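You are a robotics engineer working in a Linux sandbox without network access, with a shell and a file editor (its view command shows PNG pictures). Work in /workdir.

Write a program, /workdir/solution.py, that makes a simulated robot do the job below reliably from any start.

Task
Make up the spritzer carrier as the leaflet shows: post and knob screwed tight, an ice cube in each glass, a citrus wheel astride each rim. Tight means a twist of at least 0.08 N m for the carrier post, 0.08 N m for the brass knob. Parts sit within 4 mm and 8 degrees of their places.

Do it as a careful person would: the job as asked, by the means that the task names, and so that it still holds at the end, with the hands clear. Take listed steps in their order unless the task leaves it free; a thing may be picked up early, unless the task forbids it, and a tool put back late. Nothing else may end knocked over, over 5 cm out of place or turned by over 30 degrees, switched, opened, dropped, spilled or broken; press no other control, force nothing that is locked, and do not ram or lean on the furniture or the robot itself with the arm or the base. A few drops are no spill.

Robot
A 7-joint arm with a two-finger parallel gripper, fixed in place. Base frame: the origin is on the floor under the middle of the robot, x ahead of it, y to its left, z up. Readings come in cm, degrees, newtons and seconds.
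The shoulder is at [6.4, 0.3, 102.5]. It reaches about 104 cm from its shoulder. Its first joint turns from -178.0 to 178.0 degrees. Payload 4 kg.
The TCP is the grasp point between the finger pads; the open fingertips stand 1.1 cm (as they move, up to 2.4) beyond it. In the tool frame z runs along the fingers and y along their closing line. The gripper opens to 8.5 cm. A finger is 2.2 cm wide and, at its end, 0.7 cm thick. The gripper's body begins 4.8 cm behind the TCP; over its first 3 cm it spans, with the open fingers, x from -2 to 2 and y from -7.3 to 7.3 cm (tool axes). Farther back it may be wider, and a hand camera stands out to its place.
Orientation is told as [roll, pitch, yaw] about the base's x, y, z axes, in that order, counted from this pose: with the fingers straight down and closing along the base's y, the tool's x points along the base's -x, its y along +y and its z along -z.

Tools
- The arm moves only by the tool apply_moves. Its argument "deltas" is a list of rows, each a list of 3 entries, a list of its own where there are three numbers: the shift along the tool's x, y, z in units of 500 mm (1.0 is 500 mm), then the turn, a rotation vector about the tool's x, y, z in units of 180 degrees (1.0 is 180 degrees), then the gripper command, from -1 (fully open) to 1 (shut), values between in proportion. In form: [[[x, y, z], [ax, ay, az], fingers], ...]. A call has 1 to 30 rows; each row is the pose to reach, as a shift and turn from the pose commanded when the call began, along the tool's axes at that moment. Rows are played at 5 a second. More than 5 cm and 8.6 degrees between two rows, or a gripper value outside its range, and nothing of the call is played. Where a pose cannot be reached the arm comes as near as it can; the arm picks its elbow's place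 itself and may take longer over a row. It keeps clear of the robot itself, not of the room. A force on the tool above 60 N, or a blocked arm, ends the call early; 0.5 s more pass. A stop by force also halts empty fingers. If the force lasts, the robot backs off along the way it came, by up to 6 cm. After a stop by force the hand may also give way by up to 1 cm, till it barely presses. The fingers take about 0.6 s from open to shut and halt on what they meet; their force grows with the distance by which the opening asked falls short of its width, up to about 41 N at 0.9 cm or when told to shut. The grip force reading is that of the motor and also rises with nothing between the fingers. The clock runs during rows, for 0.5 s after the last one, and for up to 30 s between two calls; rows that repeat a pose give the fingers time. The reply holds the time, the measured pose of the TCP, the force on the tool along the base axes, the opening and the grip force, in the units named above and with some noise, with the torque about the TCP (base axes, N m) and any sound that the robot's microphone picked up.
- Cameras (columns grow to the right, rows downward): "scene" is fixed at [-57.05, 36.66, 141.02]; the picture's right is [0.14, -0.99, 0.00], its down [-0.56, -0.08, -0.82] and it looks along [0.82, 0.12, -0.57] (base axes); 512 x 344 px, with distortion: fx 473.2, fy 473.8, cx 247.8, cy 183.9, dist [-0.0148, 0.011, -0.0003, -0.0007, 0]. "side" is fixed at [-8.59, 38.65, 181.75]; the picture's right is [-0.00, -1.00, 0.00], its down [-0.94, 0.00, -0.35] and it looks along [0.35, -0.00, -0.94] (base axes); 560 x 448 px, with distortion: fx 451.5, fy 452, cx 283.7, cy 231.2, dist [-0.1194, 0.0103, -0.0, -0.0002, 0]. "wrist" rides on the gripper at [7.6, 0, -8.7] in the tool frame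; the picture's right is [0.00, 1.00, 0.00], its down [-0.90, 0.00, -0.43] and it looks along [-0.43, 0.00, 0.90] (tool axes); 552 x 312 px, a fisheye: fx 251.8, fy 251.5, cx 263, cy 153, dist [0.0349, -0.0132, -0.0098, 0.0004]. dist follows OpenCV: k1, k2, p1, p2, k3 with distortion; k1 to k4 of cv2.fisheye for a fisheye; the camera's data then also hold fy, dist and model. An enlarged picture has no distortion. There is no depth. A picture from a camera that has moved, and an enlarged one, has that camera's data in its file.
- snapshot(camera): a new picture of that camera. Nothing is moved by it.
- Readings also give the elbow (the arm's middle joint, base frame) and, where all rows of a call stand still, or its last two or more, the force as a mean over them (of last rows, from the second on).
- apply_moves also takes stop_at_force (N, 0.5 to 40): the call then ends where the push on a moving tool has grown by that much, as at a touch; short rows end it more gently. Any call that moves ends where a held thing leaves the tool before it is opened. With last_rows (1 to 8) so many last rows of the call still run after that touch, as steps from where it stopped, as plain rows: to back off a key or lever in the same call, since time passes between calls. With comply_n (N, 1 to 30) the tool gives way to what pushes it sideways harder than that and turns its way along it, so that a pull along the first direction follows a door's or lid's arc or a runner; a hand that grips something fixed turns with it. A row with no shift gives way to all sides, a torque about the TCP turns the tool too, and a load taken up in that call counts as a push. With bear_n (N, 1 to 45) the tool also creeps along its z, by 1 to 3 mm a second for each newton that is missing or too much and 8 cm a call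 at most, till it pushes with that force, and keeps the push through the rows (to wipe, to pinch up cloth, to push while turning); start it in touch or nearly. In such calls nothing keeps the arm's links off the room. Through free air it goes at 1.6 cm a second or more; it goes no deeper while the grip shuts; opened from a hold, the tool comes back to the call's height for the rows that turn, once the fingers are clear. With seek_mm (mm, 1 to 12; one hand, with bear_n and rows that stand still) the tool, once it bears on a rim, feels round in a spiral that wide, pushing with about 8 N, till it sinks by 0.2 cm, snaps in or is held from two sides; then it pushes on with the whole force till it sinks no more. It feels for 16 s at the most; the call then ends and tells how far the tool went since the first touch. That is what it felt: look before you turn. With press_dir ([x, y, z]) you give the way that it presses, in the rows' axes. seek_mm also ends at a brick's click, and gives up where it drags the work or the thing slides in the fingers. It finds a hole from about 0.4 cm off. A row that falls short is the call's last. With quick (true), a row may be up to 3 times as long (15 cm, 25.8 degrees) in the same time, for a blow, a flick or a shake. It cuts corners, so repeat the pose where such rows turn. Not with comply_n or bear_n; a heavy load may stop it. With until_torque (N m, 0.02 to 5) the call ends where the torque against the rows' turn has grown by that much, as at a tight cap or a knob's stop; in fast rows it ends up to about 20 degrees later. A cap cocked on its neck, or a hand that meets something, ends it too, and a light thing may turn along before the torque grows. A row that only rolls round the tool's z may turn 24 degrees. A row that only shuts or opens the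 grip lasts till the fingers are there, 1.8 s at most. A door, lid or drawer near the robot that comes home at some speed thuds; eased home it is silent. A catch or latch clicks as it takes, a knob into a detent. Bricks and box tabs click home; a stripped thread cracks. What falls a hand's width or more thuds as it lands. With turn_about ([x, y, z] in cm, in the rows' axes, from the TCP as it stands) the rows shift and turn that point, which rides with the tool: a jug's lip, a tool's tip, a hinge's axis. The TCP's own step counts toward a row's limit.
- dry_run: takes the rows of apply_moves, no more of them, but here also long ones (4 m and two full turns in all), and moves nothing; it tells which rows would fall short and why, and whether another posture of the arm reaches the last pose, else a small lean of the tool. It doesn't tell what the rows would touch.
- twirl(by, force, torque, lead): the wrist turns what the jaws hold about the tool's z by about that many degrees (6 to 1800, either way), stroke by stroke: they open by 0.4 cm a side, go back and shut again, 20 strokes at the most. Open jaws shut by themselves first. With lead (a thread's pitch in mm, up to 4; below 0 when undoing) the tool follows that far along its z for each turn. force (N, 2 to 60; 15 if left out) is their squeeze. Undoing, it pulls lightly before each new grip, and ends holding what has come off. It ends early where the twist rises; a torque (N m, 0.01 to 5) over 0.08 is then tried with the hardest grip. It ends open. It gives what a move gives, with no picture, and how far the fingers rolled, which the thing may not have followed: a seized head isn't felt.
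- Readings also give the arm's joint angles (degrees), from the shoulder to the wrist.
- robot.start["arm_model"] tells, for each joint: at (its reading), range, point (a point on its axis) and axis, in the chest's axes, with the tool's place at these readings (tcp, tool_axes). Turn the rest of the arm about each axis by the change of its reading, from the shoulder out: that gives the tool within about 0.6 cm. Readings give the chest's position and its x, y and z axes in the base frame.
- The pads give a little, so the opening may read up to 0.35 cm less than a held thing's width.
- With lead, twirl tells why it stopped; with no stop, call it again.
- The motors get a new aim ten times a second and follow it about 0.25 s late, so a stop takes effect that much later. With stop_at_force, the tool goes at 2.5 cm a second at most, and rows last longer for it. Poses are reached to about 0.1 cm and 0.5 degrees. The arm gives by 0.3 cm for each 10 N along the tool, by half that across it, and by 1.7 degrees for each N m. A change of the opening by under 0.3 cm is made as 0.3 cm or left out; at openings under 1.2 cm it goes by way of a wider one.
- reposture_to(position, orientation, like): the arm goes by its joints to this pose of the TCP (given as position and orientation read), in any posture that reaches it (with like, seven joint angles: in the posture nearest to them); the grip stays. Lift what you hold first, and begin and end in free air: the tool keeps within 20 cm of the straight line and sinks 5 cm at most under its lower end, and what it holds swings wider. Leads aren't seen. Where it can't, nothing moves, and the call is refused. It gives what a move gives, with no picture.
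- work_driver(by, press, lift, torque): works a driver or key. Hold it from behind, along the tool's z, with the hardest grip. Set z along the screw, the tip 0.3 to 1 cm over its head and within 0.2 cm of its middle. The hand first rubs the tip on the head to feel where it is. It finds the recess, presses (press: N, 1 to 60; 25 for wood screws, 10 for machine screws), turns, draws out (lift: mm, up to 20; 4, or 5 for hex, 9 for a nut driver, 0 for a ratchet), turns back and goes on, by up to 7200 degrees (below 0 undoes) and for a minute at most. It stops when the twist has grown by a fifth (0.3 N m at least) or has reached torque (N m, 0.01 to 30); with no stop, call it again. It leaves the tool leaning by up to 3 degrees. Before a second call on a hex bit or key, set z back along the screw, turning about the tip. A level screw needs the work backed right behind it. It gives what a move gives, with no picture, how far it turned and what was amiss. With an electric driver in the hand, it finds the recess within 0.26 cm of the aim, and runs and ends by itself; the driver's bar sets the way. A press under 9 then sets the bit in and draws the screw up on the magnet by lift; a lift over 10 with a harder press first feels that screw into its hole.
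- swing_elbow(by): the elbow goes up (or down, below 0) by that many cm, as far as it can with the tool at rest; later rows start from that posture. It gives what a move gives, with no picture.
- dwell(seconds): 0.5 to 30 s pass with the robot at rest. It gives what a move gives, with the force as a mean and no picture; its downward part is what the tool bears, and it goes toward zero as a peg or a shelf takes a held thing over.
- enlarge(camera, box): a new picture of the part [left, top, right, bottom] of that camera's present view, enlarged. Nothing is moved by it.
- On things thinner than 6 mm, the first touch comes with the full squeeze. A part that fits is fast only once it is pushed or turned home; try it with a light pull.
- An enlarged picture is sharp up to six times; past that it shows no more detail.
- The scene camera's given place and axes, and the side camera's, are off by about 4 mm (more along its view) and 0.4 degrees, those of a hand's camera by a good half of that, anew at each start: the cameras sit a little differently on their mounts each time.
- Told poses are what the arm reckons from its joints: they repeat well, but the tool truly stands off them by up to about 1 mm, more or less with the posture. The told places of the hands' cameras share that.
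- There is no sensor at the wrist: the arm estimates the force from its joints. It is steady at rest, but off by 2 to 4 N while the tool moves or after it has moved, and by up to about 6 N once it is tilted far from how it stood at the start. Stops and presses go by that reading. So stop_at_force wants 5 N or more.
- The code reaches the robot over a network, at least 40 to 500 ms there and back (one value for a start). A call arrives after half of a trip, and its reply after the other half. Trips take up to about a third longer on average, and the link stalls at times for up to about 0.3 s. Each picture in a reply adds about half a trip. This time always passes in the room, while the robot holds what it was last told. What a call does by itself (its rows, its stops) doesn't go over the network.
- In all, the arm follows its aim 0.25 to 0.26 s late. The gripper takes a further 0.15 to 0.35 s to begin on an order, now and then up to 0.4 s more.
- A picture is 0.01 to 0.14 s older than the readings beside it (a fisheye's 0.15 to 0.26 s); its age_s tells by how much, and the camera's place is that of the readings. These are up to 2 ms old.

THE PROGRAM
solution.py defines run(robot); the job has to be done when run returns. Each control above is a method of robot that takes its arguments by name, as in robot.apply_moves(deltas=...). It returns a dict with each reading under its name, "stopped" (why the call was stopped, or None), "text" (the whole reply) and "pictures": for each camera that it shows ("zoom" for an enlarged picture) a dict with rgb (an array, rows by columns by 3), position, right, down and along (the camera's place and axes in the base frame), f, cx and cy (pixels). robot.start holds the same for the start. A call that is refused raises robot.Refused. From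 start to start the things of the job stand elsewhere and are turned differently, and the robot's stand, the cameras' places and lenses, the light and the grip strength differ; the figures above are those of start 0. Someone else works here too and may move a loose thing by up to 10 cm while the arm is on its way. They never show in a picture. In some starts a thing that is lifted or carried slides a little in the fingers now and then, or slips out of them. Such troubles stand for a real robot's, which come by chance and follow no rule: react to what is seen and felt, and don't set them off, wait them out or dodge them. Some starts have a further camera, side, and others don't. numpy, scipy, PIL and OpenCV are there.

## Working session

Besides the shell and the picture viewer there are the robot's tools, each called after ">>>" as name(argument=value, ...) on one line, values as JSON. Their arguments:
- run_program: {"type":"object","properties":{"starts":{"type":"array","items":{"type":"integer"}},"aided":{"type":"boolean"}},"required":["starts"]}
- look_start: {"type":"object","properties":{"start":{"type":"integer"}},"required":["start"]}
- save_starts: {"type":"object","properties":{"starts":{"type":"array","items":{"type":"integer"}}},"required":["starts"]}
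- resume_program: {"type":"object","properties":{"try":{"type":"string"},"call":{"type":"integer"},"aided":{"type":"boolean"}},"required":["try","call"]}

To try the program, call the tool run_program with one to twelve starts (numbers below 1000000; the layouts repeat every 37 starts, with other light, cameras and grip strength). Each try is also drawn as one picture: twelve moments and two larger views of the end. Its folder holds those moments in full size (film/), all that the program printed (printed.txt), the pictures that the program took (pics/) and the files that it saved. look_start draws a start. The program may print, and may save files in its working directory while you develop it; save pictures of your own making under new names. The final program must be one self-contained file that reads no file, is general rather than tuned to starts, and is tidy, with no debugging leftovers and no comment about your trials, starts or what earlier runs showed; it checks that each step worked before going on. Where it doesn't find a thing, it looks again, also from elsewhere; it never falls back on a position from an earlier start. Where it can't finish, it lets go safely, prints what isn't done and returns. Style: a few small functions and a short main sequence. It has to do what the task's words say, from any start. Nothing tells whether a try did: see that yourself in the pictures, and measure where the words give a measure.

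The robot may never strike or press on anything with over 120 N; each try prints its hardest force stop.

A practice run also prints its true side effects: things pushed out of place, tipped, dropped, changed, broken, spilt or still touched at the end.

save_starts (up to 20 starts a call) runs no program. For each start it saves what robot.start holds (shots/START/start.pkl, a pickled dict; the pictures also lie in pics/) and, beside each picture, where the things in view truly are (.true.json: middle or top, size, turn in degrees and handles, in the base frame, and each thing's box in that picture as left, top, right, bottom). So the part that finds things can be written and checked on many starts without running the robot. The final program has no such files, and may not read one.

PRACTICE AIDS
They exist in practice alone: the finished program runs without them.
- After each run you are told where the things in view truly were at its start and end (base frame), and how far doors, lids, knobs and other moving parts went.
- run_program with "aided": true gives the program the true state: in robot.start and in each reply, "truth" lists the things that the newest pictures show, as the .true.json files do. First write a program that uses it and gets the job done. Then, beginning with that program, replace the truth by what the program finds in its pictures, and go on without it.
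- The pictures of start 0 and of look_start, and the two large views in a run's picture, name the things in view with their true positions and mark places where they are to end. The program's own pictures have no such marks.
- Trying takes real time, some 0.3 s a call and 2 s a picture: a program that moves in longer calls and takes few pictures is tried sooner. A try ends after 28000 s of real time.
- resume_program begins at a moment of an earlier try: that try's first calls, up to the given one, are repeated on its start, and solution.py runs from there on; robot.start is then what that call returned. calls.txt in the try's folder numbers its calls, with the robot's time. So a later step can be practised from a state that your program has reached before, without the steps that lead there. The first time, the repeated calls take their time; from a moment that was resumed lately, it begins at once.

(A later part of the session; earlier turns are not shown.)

```bash
cd /workdir; ls runs/003_start0 runs/003_start0/*/; cat runs/003_start0/printed.txt | cut -c1-400 | head -5;  tail -5 runs/003_start0/printed.txt | cut -c1-300; cat runs/003_start0/calls.txt; cat > tmp/mm.py <<'E'
import sys,cv2,numpy as np
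out=sys.argv[1]; n=int(sys.argv[2]); sc=float(sys.argv[3]); fs=sys.argv[4:]
ims=[cv2.imread(f) for f in fs]
H=max(i.shape[0] for i in ims); W=max(i.shape[1] for i in ims)
o=[]
for i,f in zip(ims,fs):
    c=np.zeros((H,W,3),np.uint8); c[:i.shape[0],:i.shape[1]]=i
    c=cv2.resize(c,None,fx=sc,fy=sc,interpolation=cv2.INTER_CUBIC if sc>1 else cv2.INTER_AREA)
    cv2.putText(c,f.split('/')[-1][:-4],(3,14),0,0.45,(0,255,255),1); o.append(c)
while len(o)%n: o.append(o[0]*0)
cv2.imwrite(out,np.vstack([np.hstack(o[i:i+n]) for i in range(0,len(o),n)]))
E
ls runs/003_start0/pics/*zoom*.png > /dev/null && python3 tmp/mm.py tmp/a.png 2 1.6 $(ls runs/003_start0/pics/*zoom*.png | sed -n 2,5p); python3 tmp/mm.py tmp/b.png 3 1 $(ls runs/003_start0/pics/*zoom*.png | sed -n 6,15p)
```

```text
runs/003_start0:
calls.txt
film
film.png
pics
printed.txt
solution.py

runs/003_start0/film/:
00_0s.png
01_0s.png
02_0s.png
03_5s.png
04_5s.png
05_5s.png
06_5s.png
07_5s.png
08_5s.png
09_7s.png
10_7s.png
11_7s.png

runs/003_start0/pics/:
000_scene.json
000_scene.png
000_side.json
000_side.png
000_wrist.json
000_wrist.png
001_zoom.json
001_zoom.png
002_zoom.json
002_zoom.png
003_zoom.json
003_zoom.png
004_zoom.json
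004_zoom.png
005_zoom.json
005_zoom.png
006_zoom.json
006_zoom.png
007_zoom.json
007_zoom.png
008_zoom.json
008_zoom.png
009_zoom.json
009_zoom.png
010_zoom.json
010_zoom.png
011_zoom.json
011_zoom.png
013_zoom.json
013_zoom.png
014_zoom.json
014_zoom.png
015_zoom.json
015_zoom.png
016_zoom.json
016_zoom.png
['Refused', 'start']
scene [115, 40, 300, 205] {'position': array([-57.05,  36.66, 141.02]), 'right': array([ 0.1405, -0.9901,  0.    ]), 'down': array([-0.56  , -0.0794, -0.8247]), 'along': array([ 0.8165,  0.1158, -0.5656]), 'f': 991.0, 'cx': 340.4, 'cy': 301.3, 'age_s': 0.1, 'rgb': (346, 512, 3)} None
scene [115, 55, 210, 135] {'position': array([-57.05,  36.66, 141.02]), 'right': array([ 0.1405, -0.9901,  0.    ]), 'down': array([-0.56  , -0.0794, -0.8247]), 'along': array([ 0.8165,  0.1158, -0.5656]), 'f': 2042.5, 'cx': 624.3, 'cy': 556.1, 'age_s': 0.108, 'rgb': (346, 512, 3)} None
scene [195, 40, 290, 120] {'position': array([-57.05,  36.66, 141.02]), 'right': array([ 0.1405, -0.9901,  0.    ]), 'down': array([-0.56  , -0.0794, -0.8247]), 'along': array([ 0.8165,  0.1158, -0.5656]), 'f': 2042.5, 'cx': 278.7, 'cy': 621.0, 'age_s': 0.118, 'rgb': (346, 512, 3)} None
scene [140, 120, 230, 200] {'position': array([-57.05,  36.66, 141.02]), 'right': array([ 0.1405, -0.9901,  0.    ]), 'down': array([-0.56  , -0.0794, -0.8247]), 'along': array([ 0.8165,  0.1158, -0.5656]), 'f': 2046.9, 'cx': 527.6, 'cy': 276.0, 'age_s': 0.099, 'rgb': (346, 512, 3)} None
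side [205, 185, 265, 235] {'position': array([ -8.59,  38.65, 181.75]), 'right': array([-0.0042, -1.    ,  0.    ]), 'down': array([-0.9383,  0.0039, -0.3457]), 'along': array([ 0.3457, -0.0014, -0.9384]), 'f': 4011.6, 'cx': 714.1, 'cy': 411.5, 'age_s': 0.088, 'rgb': (445, 560, 3)} None
side [275, 115, 355, 175] {'position': array([ -8.59,  38.65, 181.75]), 'right': array([-0.0042, -1.    ,  0.    ]), 'down': array([-0.9383,  0.0039, -0.3457]), 'along': array([ 0.3457, -0.0014, -0.9384]), 'f': 3126.5, 'cx': 60.8, 'cy': 823.8, 'age_s': 0.092, 'rgb': (445, 560, 3)} None
side [305, 175, 385, 255] {'position': array([ -8.59,  38.65, 181.75]), 'right': array([-0.0042, -1.    ,  0.    ]), 'down': array([-0.9383,  0.0039, -0.3457]), 'along': array([ 0.3457, -0.0014, -0.9384]), 'f': 2498.2, 'cx': -61.4, 'cy': 312.9, 'age_s': 0.117, 'rgb': (445, 560, 3)} None
side [225, 200, 345, 320] {'position': array([ -8.59,  38.65, 181.75]), 'right': array([-0.0042, -1.    ,  0.    ]), 'down': array([-0.9383,  0.0039, -0.3457]), 'along': array([ 0.3457, -0.0014, -0.9384]), 'f': 1668.0, 'cx': 275.0, 'cy': 115.5, 'age_s': 0.111, 'rgb': (445, 560, 3)} None
3.69 times; it has an f, cx and cy of its own
1 0.2 s enlarge
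2 0.7 s enlarge
3 1.3 s enlarge
4 1.7 s enlarge
5 2.2 s enlarge
6 2.7 s enlarge
7 3.2 s enlarge
8 3.8 s enlarge
9 4.2 s enlarge
10 4.7 s enlarge
11 5.2 s enlarge
12 5.6 s enlarge
13 6.1 s enlarge
14 6.5 s enlarge
15 7.1 s enlarge
```

View /workdir/tmp/a.png

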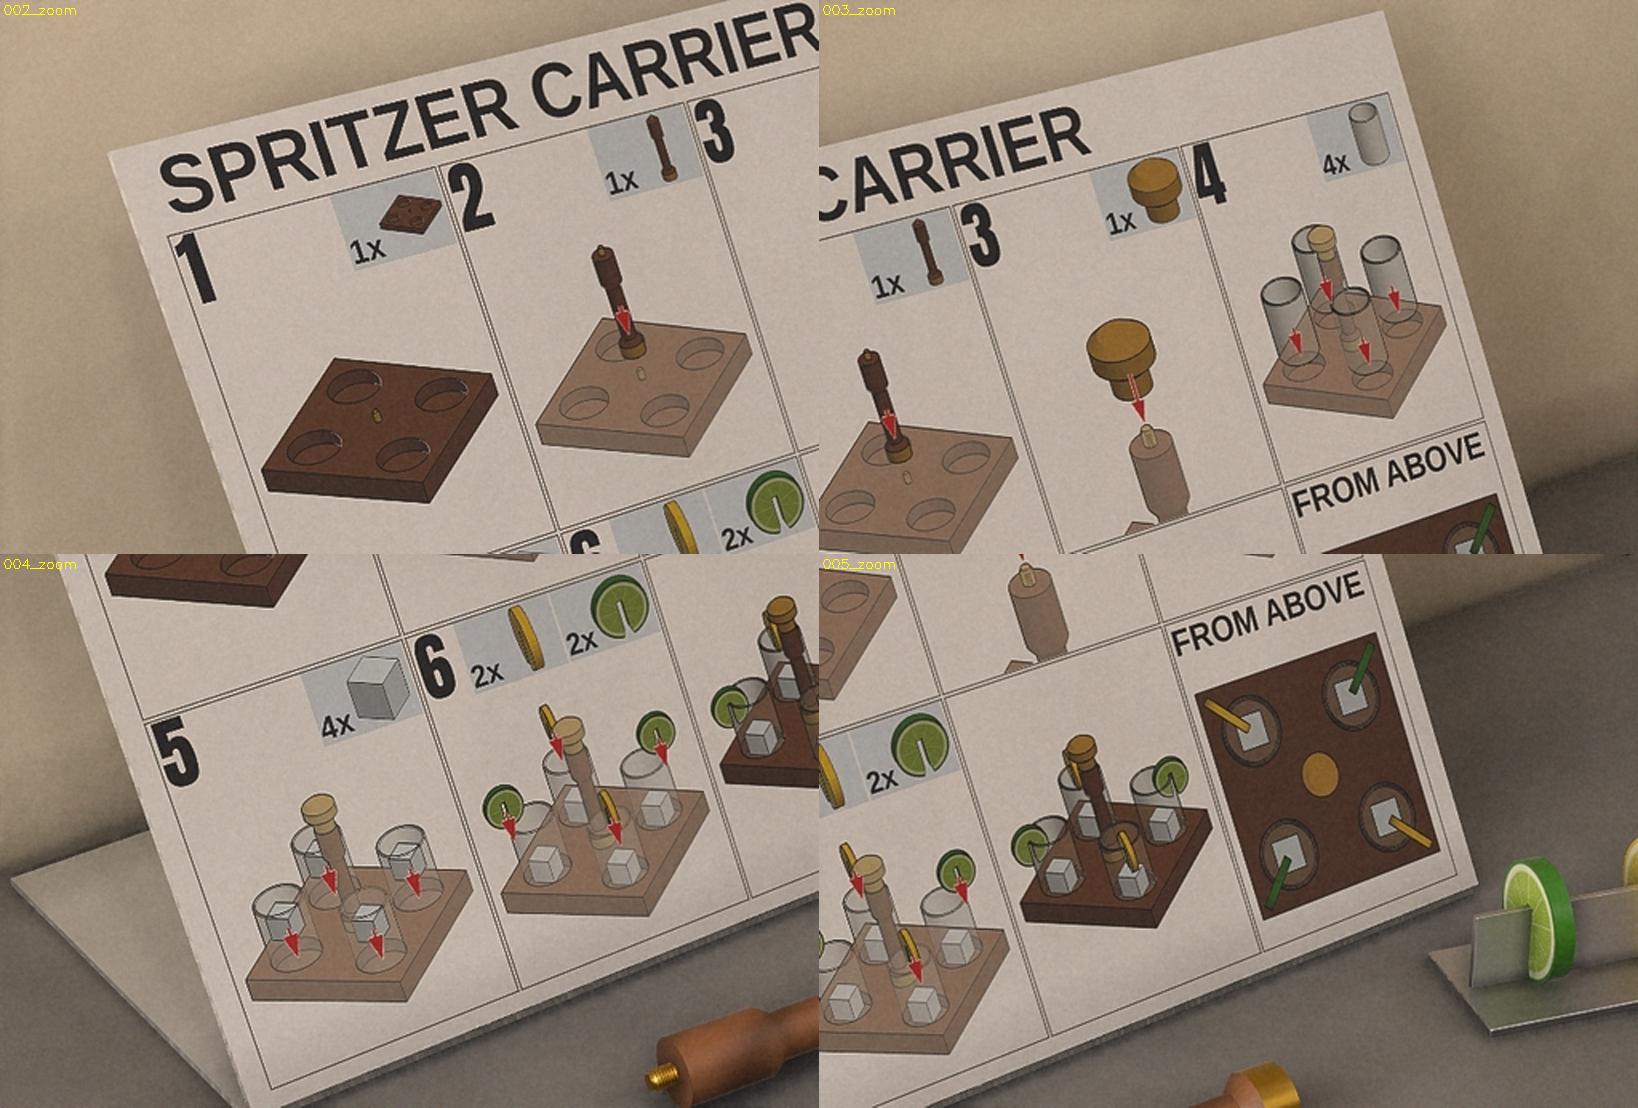

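View /workdir/tmp/b.png

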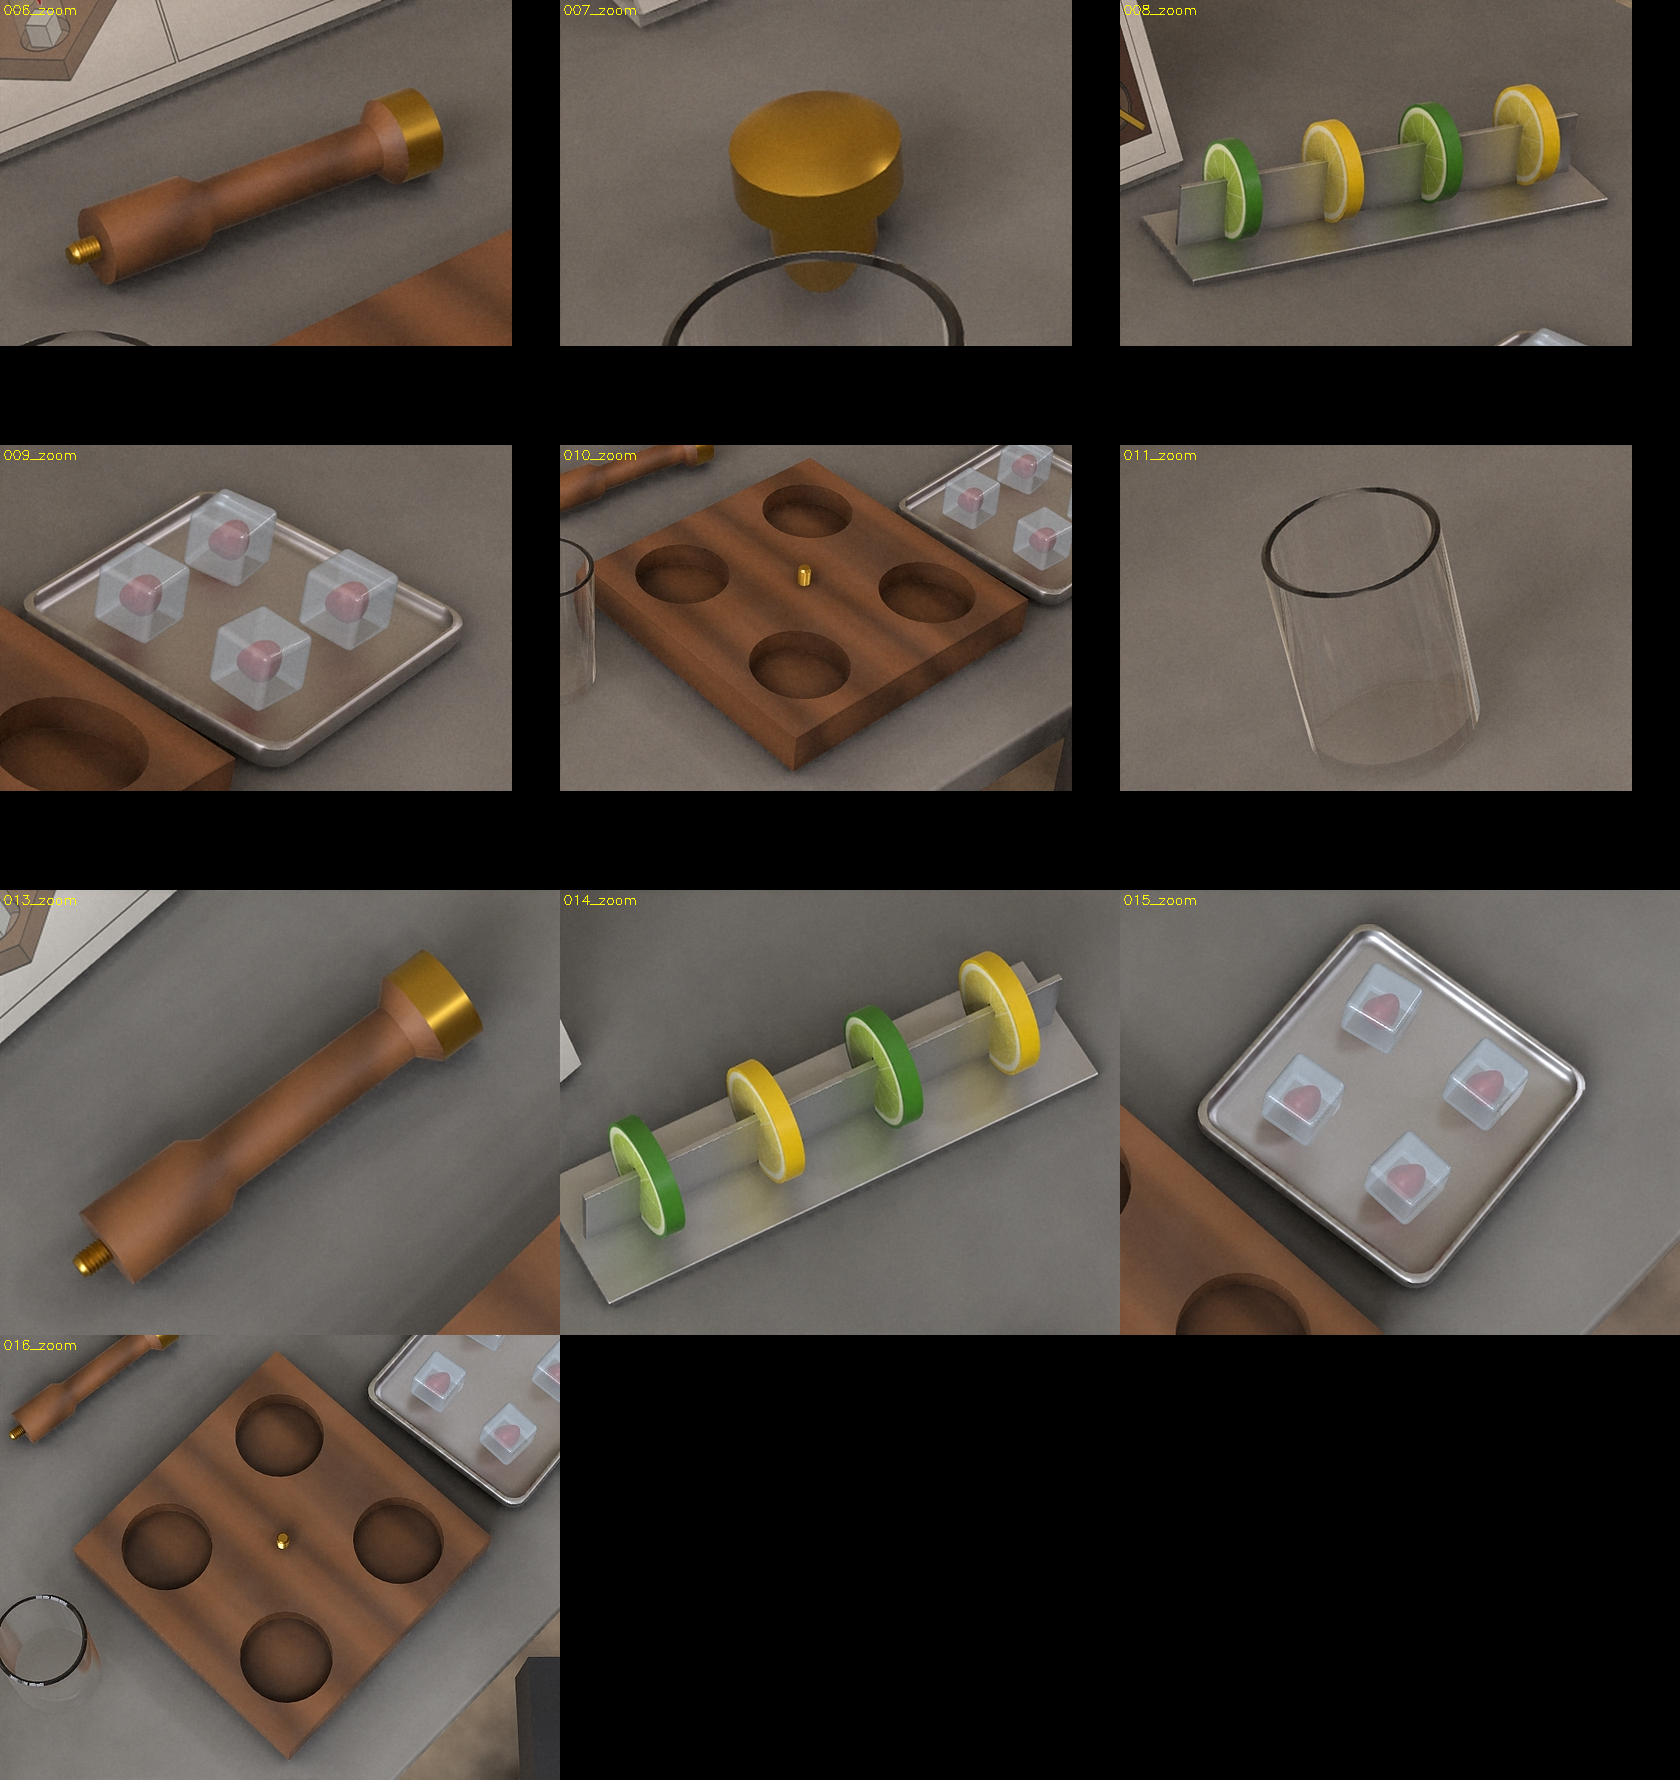

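View /workdir/runs/003_start0/film.png

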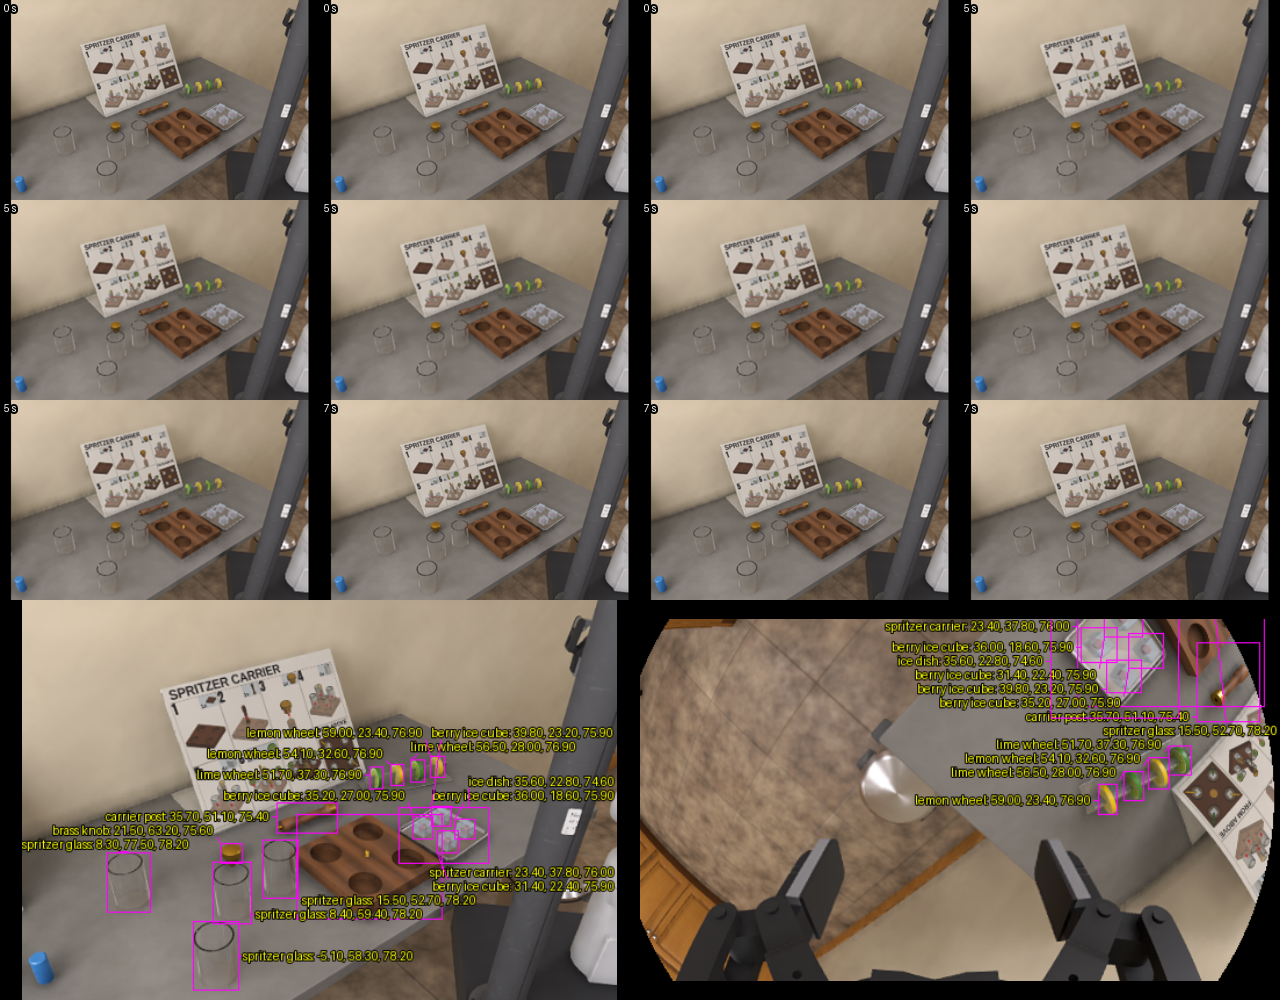

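```bash
cd /workdir; cat > tmp/truth.py <<'E'
import json,numpy as np,glob
def truth(s):
    seen=[]
    for f in sorted(glob.glob(f'/workdir/shots/{s}/pics/*.true.json')):
        for t in json.load(open(f))['things']:
            if not any(u['name']==t['name'] and u['centre']==t['centre'] for u in seen): seen.append(t)
    return seen
if __name__=='__main__':
  names=set()
  for s in range(37):
    T=truth(s)
    for t in T: names.add((t['name'],tuple(t['size']),tuple(t['foot_top_z']),t['tilt']))
    g=lambda n:[t for t in T if n in t['name']]
    f=lambda t:'(%.0f,%.0f|%.0f)'%(t['centre'][0],t['centre'][1],t['yaw'])
    print(s,len(T),'C',f(g('spritzer carrier')[0]),'P',*[f(t) for t in g('post')],'K',*[f(t) for t in g('knob')],'D',*[f(t) for t in g('dish')],'G',*['(%.0f,%.0f)'%tuple(t['centre'][:2]) for t in g('glass')],'W',*[t['name'][:2]+f(t) for t in g('wheel')[:1]])
  for n in sorted(names): print(n)
E
python3 tmp/truth.py
```

```text
0 16 C (23,38|-133) P (36,51|129) K (22,63|-137) D (36,23|-40) G (-5,58) (8,78) (16,53) (8,59) W li(52,37|28)
1 16 C (43,55|38) P (16,70|121) K (34,77|-172) D (51,22|-48) G (24,45) (11,59) (24,61) (22,78) W li(58,44|49)
2 16 C (43,36|-43) P (18,34|156) K (9,57|-120) D G (17,46) (18,68) (27,60) (12,39) W li(55,25|48)
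3 16 C (33,41|151) P (15,34|-57) K (25,65|143) D (47,11|-30) G (26,19) (7,65) (7,46) (16,54) W li(54,32|30)
4 16 C (44,37|-76) P (32,22|146) K (44,70|14) D G (18,39) (22,28) (14,49) (27,52) W li(61,20|56)
5 15 C (41,32|-151) P (12,55|128) K (49,54|146) D G (18,44) (33,52) (35,64) (20,70) W li(67,31|62)
6 16 C (28,40|-110) P (3,56|-114) K (26,70|-70) D G (15,56) (16,73) (23,63) (-0,68) W li(48,33|70)
7 16 C (38,24|-49) P (46,51|160) K (25,61|33) D G (29,47) (15,55) (35,72) (48,35) W li(61,32|47)
8 16 C (42,37|-57) P (20,39|-129) K (38,59|-173) D G (13,43) (28,49) (24,68) (17,58) W li(58,22|54)
9 15 C (44,38|-51) P (39,56|28) K (6,59|-97) D G (18,75) (24,48) (32,66) (14,54) W li(65,35|44)
10 16 C (51,37|-46) P (44,60|-44) K (28,39|49) D (55,13|-58) G (19,58) (23,48) (34,45) (32,58) W li(66,30|32)
11 16 C (42,38|-153) P (42,62|91) K (36,75|-120) D (53,16|-48) G (29,58) (18,45) (15,71) (8,53) W li(65,35|16)
12 16 C (27,41|140) P (22,77|-28) K (39,51|126) D (45,23|-48) G (46,55) (14,56) (36,66) (36,83) W li(53,44|33)
13 15 C (32,44|118) P (52,49|53) K (24,84|-46) D G (13,53) (2,70) (41,60) (33,70) W li(52,35|55)
14 16 C (43,38|-41) P (29,55|-88) K (10,43|-2) D (53,16|-43) G (19,37) (31,27) (19,74) (6,52) W li(62,33|31)
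15 16 C (43,44|-3) P (17,65|114) K (28,60|123) D (57,20|-27) G (35,26) (14,48) (23,37) (32,66) W li(62,36|45)
16 16 C (41,31|-153) P (43,62|134) K (44,50|134) D (57,13|-43) G (15,49) (22,70) (56,43) (29,51) W li(65,25|64)
17 16 C (31,47|141) P (26,78|-5) K (30,68|-83) D (40,26|-30) G (16,66) (7,58) (19,58) (-2,60) W li(57,38|23)
18 16 C (29,29|-136) P (19,49|-46) K (16,39|-82) D (44,11|-29) G (28,53) (7,45) (43,40) (8,64) W li(51,27|51)
19 16 C (44,41|29) P (44,62|-47) K (33,64|-121) D (55,14|-31) G (36,24) (15,60) (29,51) (23,38) W li(64,27|54)
20 15 C (50,42|45) P (40,63|-80) K (23,39|-92) D G (31,46) (34,29) (36,53) (25,65) W li(69,28|44)
21 16 C (37,46|-141) P (5,73|-16) K (22,52|148) D (45,19|-48) G (9,55) (19,63) (17,38) (28,67) W li(56,36|24)
22 16 C (50,40|123) P (23,66|87) K (41,62|-10) D (56,13|-54) G (30,30) (9,53) (34,49) (30,58) W li(64,24|65)
23 16 C (46,46|135) P (28,57|-154) K (23,64|-70) D (52,22|-48) G (22,38) (16,45) (34,32) (41,73) W li(61,31|56)
24 16 C (41,48|104) P (26,70|36) K (12,48|-136) D (50,21|-27) G (9,62) (30,32) (18,58) (20,76) W li(60,36|49)
25 16 C (48,36|-45) P (59,47|124) K (40,53|-166) D (63,15|-35) G (23,52) (13,60) (38,62) (36,75) W li(68,35|27)
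26 16 C (40,47|129) P (27,39|152) K (29,79|-99) D (47,14|-30) G (38,25) (18,35) (5,51) (14,57) W li(53,30|40)
27 16 C (37,30|46) P (36,51|-54) K (45,54|-141) D (55,16|-36) G (22,48) (27,65) (50,42) (28,80) W li(63,29|58)
28 16 C (44,40|-44) P (27,44|45) K (24,55|77) D (52,15|-44) G (36,58) (12,58) (33,29) (26,65) W li(62,26|50)
29 16 C (33,42|-40) P (33,68|31) K (3,58|12) D (48,14|-44) G (16,54) (12,45) (37,23) (17,36) W li(55,26|62)
30 15 C (45,54|42) P (36,75|137) K (24,47|-166) D G (33,39) (24,82) (28,69) (18,66) W li(61,42|36)
31 16 C (36,38|-54) P (17,74|-52) K (14,32|-101) D (48,16|-46) G (10,47) (23,60) (2,60) (22,48) W li(57,32|25)
32 16 C (34,44|-57) P (12,77|-65) K (14,34|-146) D (41,15|-50) G (25,23) (-2,54) (5,41) (10,62) W li(51,33|44)
33 16 C (37,38|-142) P (28,51|-116) K (16,41|-8) D (46,16|-43) G (7,52) (24,62) (31,79) (10,68) W li(56,33|38)
34 16 C (45,41|-48) P (21,55|129) K (18,42|42) D (54,16|-55) G (32,56) (7,59) (18,73) (26,30) W li(63,33|28)
35 16 C (45,46|-136) P (34,31|105) K (32,63|81) D (54,18|-50) G (20,44) (21,66) (41,72) (27,52) W li(63,31|64)
36 16 C (41,45|-52) P (18,61|23) K (29,55|99) D (48,18|-46) G (13,69) (28,85) (21,42) (31,67) W li(59,32|34)
('berry ice cube', (2.8, 2.8, 2.8), (74.5, 77.3), 0)
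('brass knob', (3.8, 3.8, 3.3), (74.0, 77.3), 0)
('carrier post', (3.0, 3.0, 13.5), (73.0, 77.4), 87)
('carrier post', (3.0, 3.0, 13.5), (73.8, 77.0), 91)
('chiller cap', (5.3, 5.3, 2.9), (74.0, 76.9), 0)
('garnish holder', (22.0, 6.0, 3.6), (74.0, 77.6), 0)
('ice dish', (13.5, 13.5, 1.2), (74.0, 75.2), 0)
('leaflet', (42.0, 19.3, 26.5), (74.0, 100.5), 0)
('lemon wheel', (4.8, 0.8, 4.7), (74.5, 79.3), 0)
('lime wheel', (4.8, 0.8, 4.7), (74.5, 79.3), 0)
('spritzer carrier', (19.6, 19.6, 4.0), (74.0, 78.0), 0)
('spritzer glass', (5.8, 5.8, 8.5), (74.0, 82.5), 0)
```

```bash
cd /workdir; cat > tmp/lib0.py <<'E'
import numpy as np, cv2, time, pickle
from scipy.spatial.transform import Rotation as Rot
R0=np.diag([-1.,1,-1])
def Rz(a): return Rot.from_euler('z',a,degrees=True).as_matrix()
def down(yaw,tilt=0): return Rz(yaw)@R0@Rot.from_euler('y',tilt,degrees=True).as_matrix()
class Arm:
    def __init__(s,robot):
        s.r=robot; s.grip=-1; s.note(robot.start)
    def note(s,rep):
        s.last=rep
        if 'position' in rep:
            s.p=np.array(rep['position'],float); s.R=Rot.from_euler('xyz',rep['orientation'],degrees=True).as_matrix()@R0
        return rep
    def show(s,tag=''):
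        r=s.last
        print(tag,'t',r.get('time'),r.get('position'),r.get('orientation'),'F',r.get('wrist_force'),'T',r.get('torque'),'gap',r.get('finger_gap'),r.get('grasp_force'),'q',r.get('joint angles'),'stop',r.get('stopped'))
    def move(s,p=None,R=None,gap=None,step=4.0,turn=8.0,hold=0,yawturn=None,**kw):
        p=s.p if p is None else np.array(p,float); R=s.R if R is None else R
        if gap is not None: s.grip=float(np.clip(1-2*gap/8.5,-1,1))
        d=s.R.T@(p-s.p); w=Rot.from_matrix(s.R.T@R).as_rotvec(degrees=True)
        n=max(1,int(np.ceil(max(np.linalg.norm(d)/step,np.linalg.norm(w)/turn))))
        if n+hold>30:
            f=0.5
            s.move(s.p+(p-s.p)*f,s.R@Rot.from_rotvec(w*f,degrees=True).as_matrix(),None,step,turn,0,**kw)
            return s.move(p,R,None,step,turn,hold,**kw)
        rows=[[list(d*min(1,k/n)/50),list(w*min(1,k/n)/180),s.grip] for k in range(1,n+1+hold)]
        return s.note(s.r.apply_moves(deltas=rows,**kw))
E
cat > solution.py <<'E'
exec(open('/workdir/tmp/lib0.py').read())
def run(robot):
    a=Arm(robot)
    print(robot.start['truth'])
    t=time.time()
    r=a.move([35,45,112],down(50)); print(time.time()-t, list(r.keys()), list(r['pictures'])); print(r['text']); a.show()
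    t=time.time()
    r=robot.snapshot(camera='wrist'); print(time.time()-t, list(r.keys()), list(r['pictures'])); print(r['text'])
    t=time.time()
    r=robot.enlarge(camera='wrist',box=[176,50,376,163]); print(time.time()-t, list(r.keys()), list(r['pictures'])); print(r['text'])
    print({k:(v if k!='rgb' else v.shape) for k,v in r['pictures']['zoom'].items()})
    r=robot.dry_run(deltas=[[[0,0,0],[0,0,0.9],-1],[[0,0,0],[0,0,1.8],-1]]); print(r)
    r=robot.dry_run(deltas=[[[0,0,0],[0,0,-0.9],-1],[[0,0,0],[0,0,-1.8],-1]]); print(r)
    t=time.time()
    r=robot.dwell(seconds=0.5); print(time.time()-t, r)
    for yaw in (110,170,-130):
        t=time.time()
        r=a.move([30,45,112],down(yaw)); a.show(); print(time.time()-t)
E
```

```text
(no output)
```

>>> run_program(starts=[0], aided=true)

```text
start 0: the program ran to its end; ended at 9 s after 9 calls; force stops 0; side effects: none; picture: runs/004_start0/film.png
truly, at the start (base frame, cm): spritzer carrier middle [23.4, 37.8, 76.0], turned -133.0 degrees; spritzer glass middle [-5.1, 58.3, 78.2], turned -19.0 degrees; berry ice cube middle [31.4, 22.4, 75.9], turned -46.0 degrees; lime wheel middle [51.7, 37.3, 76.9], turned 28.0 degrees; spritzer glass middle [8.3, 77.5, 78.2], turned -112.0 degrees; berry ice cube middle [36.0, 18.6, 75.9], turned -42.0 degrees; lemon wheel middle [54.1, 32.6, 76.9], turned 28.0 degrees; spritzer glass middle [15.5, 52.7, 78.2], turned 99.0 degrees; berry ice cube middle [35.2, 27.0, 75.9], turned -38.0 degrees; lime wheel middle [56.5, 28.0, 76.9], turned 28.0 degrees; spritzer glass middle [8.4, 59.4, 78.2], turned -35.0 degrees; berry ice cube middle [39.8, 23.2, 75.9], turned -34.0 degrees; lemon wheel middle [59.0, 23.4, 76.9], turned 28.0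 degrees; carrier post middle [35.7, 51.1, 75.4], turned 129.0 degrees; brass knob middle [21.5, 63.2, 75.6], turned -137.0 degrees; ice dish middle [35.6, 22.8, 74.6], turned -40.0 degrees
truly, at the end (base frame, cm): spritzer carrier middle [23.4, 37.8, 76.0], turned -133.0 degrees; spritzer glass middle [-5.1, 58.3, 78.2], turned -19.0 degrees; berry ice cube middle [31.4, 22.4, 75.9], turned -46.0 degrees; lime wheel middle [51.7, 37.3, 76.9], turned 28.0 degrees; spritzer glass middle [8.3, 77.5, 78.2], turned -112.0 degrees; berry ice cube middle [36.0, 18.6, 75.9], turned -42.0 degrees; lemon wheel middle [54.1, 32.6, 76.9], turned 28.0 degrees; spritzer glass middle [15.5, 52.7, 78.2], turned 99.0 degrees; berry ice cube middle [35.2, 27.0, 75.9], turned -38.0 degrees; lime wheel middle [56.5, 28.0, 76.9], turned 28.0 degrees; spritzer glass middle [8.4, 59.4, 78.2], turned -35.0 degrees; berry ice cube middle [39.8, 23.2, 75.9], turned -34.0 degrees; lemon wheel middle [59.0, 23.4, 76.9], turned 28.0 degrees; carrier post middle [35.7, 51.1, 75.4], turned 129.0 degrees; brass knob middle [21.5, 63.2, 75.6], turned -137.0 degrees; ice dish middle [35.6, 22.8, 74.6], turned -40.0 degrees
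8, 8.5], 'yaw': -19.0, 'tilt': 0, 'foot_top_z': [74.0, 82.5]}, {'name': 'berry ice cube', 'centre': [31.4, 22.4, 75.9], 'size': [2.8, 2.8, 2.8], 'yaw': -46.0, 'tilt': 0, 'foot_top_z': [74.5, 77.3]}, {'name': 'lime wheel', 'centre': [51.7, 37.3, 76.9], 'size': [4.8, 0.8, 4.7], 'yaw': 28.0, 'tilt': 0, 'foot_top_z': [74.5, 79.3]}, {'name': 'spritzer glass', 'centre': [8.3, 77.5, 78.2], 'size': [5.8, 5.8, 8.5], 'yaw': -112.0, 'tilt': 0, 'foot_top_z': [74.0, 82.5]}, {'name': 'berry ice cube', 'centre': [36.0, 18.6, 75.9], 'size': [2.8, 2.8, 2.8], 'yaw': -42.0, 'tilt': 0, 'foot_top_z': [74.5, 77.3]}, {'name': 'lemon wheel', 'centre': [54.1, 32.6, 76.9], 'size': [4.8, 0.8, 4.7], 'yaw': 28.0, 'tilt': 0, 'foot_top_z': [74.5, 79.3]}, {'name': 'spritzer glass', 'centre': [15.5, 52.7, 78.2], 'size': [5.8, 5.8, 8.5], 'yaw': 99.0, 'tilt': 0, 'foot_top_z': [74.0, 82.5]}, {'name': 'berry ice cube', 'centre': [35.2, 27.0, 75.9], 'size': [2.8, 2.8, 2.8], 'yaw': -38.0, 'tilt': 0, 'foot_top_z': [74.5, 77.3]}, {'name': 'lime wheel', 'centre': [56.5, 28.0, 76.9], 'size': [4.8, 0.8, 4.7], 'yaw': 28.0, 'tilt': 0, 'foot_top_z': [74.5, 79.3]}, {'name': 'spritzer glass', 'centre': [8.4, 59.4, 78.2], 'size': [5.8, 5.8, 8.5], 'yaw': -35.0, 'tilt': 0, 'foot_top_z': [74.0, 82.5]}, {'name': 'berry ice cube', 'centre': [39.8, 23.2, 75.9], 'size': [2.8, 2.8, 2.8], 'yaw': -34.0, 'tilt': 0, 'foot_top_z': [74.5, 77.3]}, {'name': 'lemon wheel', 'centre': [59.0, 23.4, 76.9], 'size': [4.8, 0.8, 4.7], 'yaw': 28.0, 'tilt': 0, 'foot_top_z': [74.5, 79.3]}, {'name': 'carrier post', 'centre': [35.7, 51.1, 75.4], 'size': [3.0, 3.0, 13.5], 'yaw': 129.0, 'tilt': 91, 'foot_top_z': [73.8, 77.0]}, {'name': 'brass knob', 'centre': [21.5, 63.2, 75.6], 'size': [3.8, 3.8, 3.3], 'yaw': -137.0, 'tilt': 0, 'foot_top_z': [74.0, 77.3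]}, {'name': 'ice dish', 'centre': [35.6, 22.8, 74.6], 'size': [13.5, 13.5, 1.2], 'yaw': -40.0, 'tilt': 0, 'foot_top_z': [74.0, 75.2]}], 'pictures': {}}
 t 6.5 [39.2, 29.54, 110.04] [0.1, -0.4, 34.2] F [0.2, 0.6, 0.3] T [-0.06, -0.03, -0.15] gap 8.52 0.0 q [175.6, -37.6, 94.0, 76.8, 38.1, 97.7, 139.8] stop None
0.28870511054992676
 t 7.7 [39.17, 29.66, 110.14] [0.5, -0.6, 35.5] F [0.0, -1.1, -0.1] T [0.02, -0.06, -0.05] gap 8.52 0.1 q [175.4, -37.8, 93.4, 76.7, 38.2, 97.6, 141.0] stop None
0.24740839004516602
 t 8.7 [39.26, 29.79, 110.26] [0.3, -1.1, 33.5] F [0.6, -1.2, -0.6] T [0.11, 0.19, -0.12] gap 8.52 0.1 q [175.5, -37.3, 93.9, 76.7, 38.1, 97.2, 139.2] stop None
0.22939705848693848
```

```bash
cd /workdir; cut -c1-700 runs/004_start0/printed.txt; ls runs/004_start0/pics
```

```text
[{'name': 'spritzer carrier', 'centre': [23.4, 37.8, 76.0], 'size': [19.6, 19.6, 4.0], 'yaw': -133.0, 'tilt': 0, 'foot_top_z': [74.0, 78.0]}, {'name': 'spritzer glass', 'centre': [-5.1, 58.3, 78.2], 'size': [5.8, 5.8, 8.5], 'yaw': -19.0, 'tilt': 0, 'foot_top_z': [74.0, 82.5]}, {'name': 'berry ice cube', 'centre': [31.4, 22.4, 75.9], 'size': [2.8, 2.8, 2.8], 'yaw': -46.0, 'tilt': 0, 'foot_top_z': [74.5, 77.3]}, {'name': 'lime wheel', 'centre': [51.7, 37.3, 76.9], 'size': [4.8, 0.8, 4.7], 'yaw': 28.0, 'tilt': 0, 'foot_top_z': [74.5, 79.3]}, {'name': 'spritzer glass', 'centre': [8.3, 77.5, 78.2], 'size': [5.8, 5.8, 8.5], 'yaw': -112.0, 'tilt': 0, 'foot_top_z': [74.0, 82.5]}, {'name': 'berry ice
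0.5203170776367188 ['stopped', 'text', 'time', 'position', 'orientation', 'wrist_force', 'torque', 'finger_gap', 'grasp_force', 'joint angles', 'elbow', 'out of reach, approached as far as the arm can', "joints allow a turn about the tool's z of", 'chest position', 'chest axes', 'truth', 'pictures'] []
time: 2.6
position: [39.2, 29.43, 109.91]
orientation: [0.0, -0.3, 33.7]
wrist_force: [-0.8, 0.7, -0.4]
torque: [-0.04, -0.17, -0.18]
finger_gap: 8.52
grasp_force: 0.0
joint angles: [175.5, -37.5, 94.2, 77.0, 38.0, 97.5, 139.5]
elbow: [31.1, -0.72, 136.2]
out of reach, approached as far as the arm can: row 9 (row 9: joint 1 at its end (1 is at the shoulder); short by 1.1 cm and 1.0 degrees)
joints allow a turn about the tool's z of: [320.0, -40.0]
chest position: [0.0, -0.01, 102.47]
chest axes: [[1.0, 0.0001, 0.0], [-0.0001, 1.0, 0.0], [0.0, 0.0, 1.0]]
 t 2.6 [39.2, 29.43, 109.91] [0.0, -0.3, 33.7] F [-0.8, 0.7, -0.4] T [-0.04, -0.17, -0.18] gap 8.52 0.0 q [175.5, -37.5, 94.2, 77.0, 38.0, 97.5, 139.5] stop None
0.5790212154388428 ['stopped', 'text', 'taken', 'truth', 'pictures'] ['wrist']
taken
0.5213673114776611 ['stopped', 'text', '2.48 times; it has an f, cx and cy of its own', 'truth', 'pictures'] ['zoom']
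2.48 times; it has an f, cx and cy of its own
{'position': array([ 32.92,  25.11, 118.56]), 'right': array([-0.5541,  0.8324,  0.0019]), 'down': array([0.7488, 0.4975, 0.4381]), 'along': array([ 0.3637,  0.2441, -0.899 ]), 'f': 623.5, 'cx': 236.0, 'cy': 406.7, 'age_s': 0.221, 'rgb': (552, 552, 3)}
{'stopped': None, 'text': 'would fall short: row 2 (row 2: joint 1, 7 at its end (1 is at the shoulder); short by 0.2 cm and 3.0 degrees; another posture of the arm reaches the last pose)', 'would fall short': 'row 2 (row 2: joint 1, 7 at its end (1 is at the shoulder); short by 0.2 cm and 3.0 degrees; another posture of the arm reaches the last pose)', 'truth': [{'name': 'spritzer carrier', 'centre': [23.4, 37.8, 76.0], 'size': [19.6, 19.6, 4.0], 'yaw': -133.0, 'tilt': 0, 'foot_top_z': [74.0, 78.0]}, {'name': 'spritzer glass', 'centre': [-5.1, 58.3, 78.2], 'size': [5.8, 5.8, 8.5], 'yaw': -19.0, 'tilt': 0, 'foot_top_z': [74.0, 82.5]}, {'name': 'berry ice cube', 'centre': [31.4, 22.4, 75.9], 
{'stopped': None, 'text': 'would fall short: row 1, 2 (row 1: joint 1, 7 at its end (1 is at the shoulder); short by 0.1 cm and 120.0 degrees; another posture of the arm reaches the last pose)', 'would fall short': 'row 1, 2 (row 1: joint 1, 7 at its end (1 is at the shoulder); short by 0.1 cm and 120.0 degrees; another posture of the arm reaches the last pose)', 'truth': [{'name': 'spritzer carrier', 'centre': [23.4, 37.8, 76.0], 'size': [19.6, 19.6, 4.0], 'yaw': -133.0, 'tilt': 0, 'foot_top_z': [74.0, 78.0]}, {'name': 'spritzer glass', 'centre': [-5.1, 58.3, 78.2], 'size': [5.8, 5.8, 8.5], 'yaw': -19.0, 'tilt': 0, 'foot_top_z': [74.0, 82.5]}, {'name': 'berry ice cube', 'centre': [31.4, 22.
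0.2050647735595703 {'stopped': None, 'text': 'time: 5.5\nposition: [39.24, 29.35, 109.88]\norientation: [0.1, -0.4, 33.6]\nwrist_force: [-0.7, 0.9, -0.5]\nmean force: [-0.7, 0.91, -0.49]\ntorque: [-0.07, -0.14, -0.18]\nfinger_gap: 8.52\ngrasp_force: 0.0\njoint angles: [175.2, -37.5, 94.1, 77.2, 38.0, 97.3, 139.5]\nelbow: [31.1, -0.89, 136.29]\nchest position: [0.0, -0.01, 102.47]\nchest axes: [[1.0, 0.0, 0.0], [0.0, 1.0, 0.0], [0.0, 0.0, 1.0]]', 'time': 5.5, 'position': [39.24, 29.35, 109.88], 'orientation': [0.1, -0.4, 33.6], 'wrist_force': [-0.7, 0.9, -0.5], 'mean force': [-0.7, 0.91, -0.49], 'torque': [-0.07, -0.14, -0.18], 'finger_gap': 8.52, 'grasp_force': 0.0, 'joint angles': [175.2, -
 t 6.5 [39.2, 29.54, 110.04] [0.1, -0.4, 34.2] F [0.2, 0.6, 0.3] T [-0.06, -0.03, -0.15] gap 8.52 0.0 q [175.6, -37.6, 94.0, 76.8, 38.1, 97.7, 139.8] stop None
0.28870511054992676
 t 7.7 [39.17, 29.66, 110.14] [0.5, -0.6, 35.5] F [0.0, -1.1, -0.1] T [0.02, -0.06, -0.05] gap 8.52 0.1 q [175.4, -37.8, 93.4, 76.7, 38.2, 97.6, 141.0] stop None
0.24740839004516602
 t 8.7 [39.26, 29.79, 110.26] [0.3, -1.1, 33.5] F [0.6, -1.2, -0.6] T [0.11, 0.19, -0.12] gap 8.52 0.1 q [175.5, -37.3, 93.9, 76.7, 38.1, 97.2, 139.2] stop None
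0.22939705848693848
000_scene.json
000_scene.png
000_side.json
000_side.png
000_wrist.json
000_wrist.png
002_wrist.json
002_wrist.png
003_zoom.json
003_zoom.png
```

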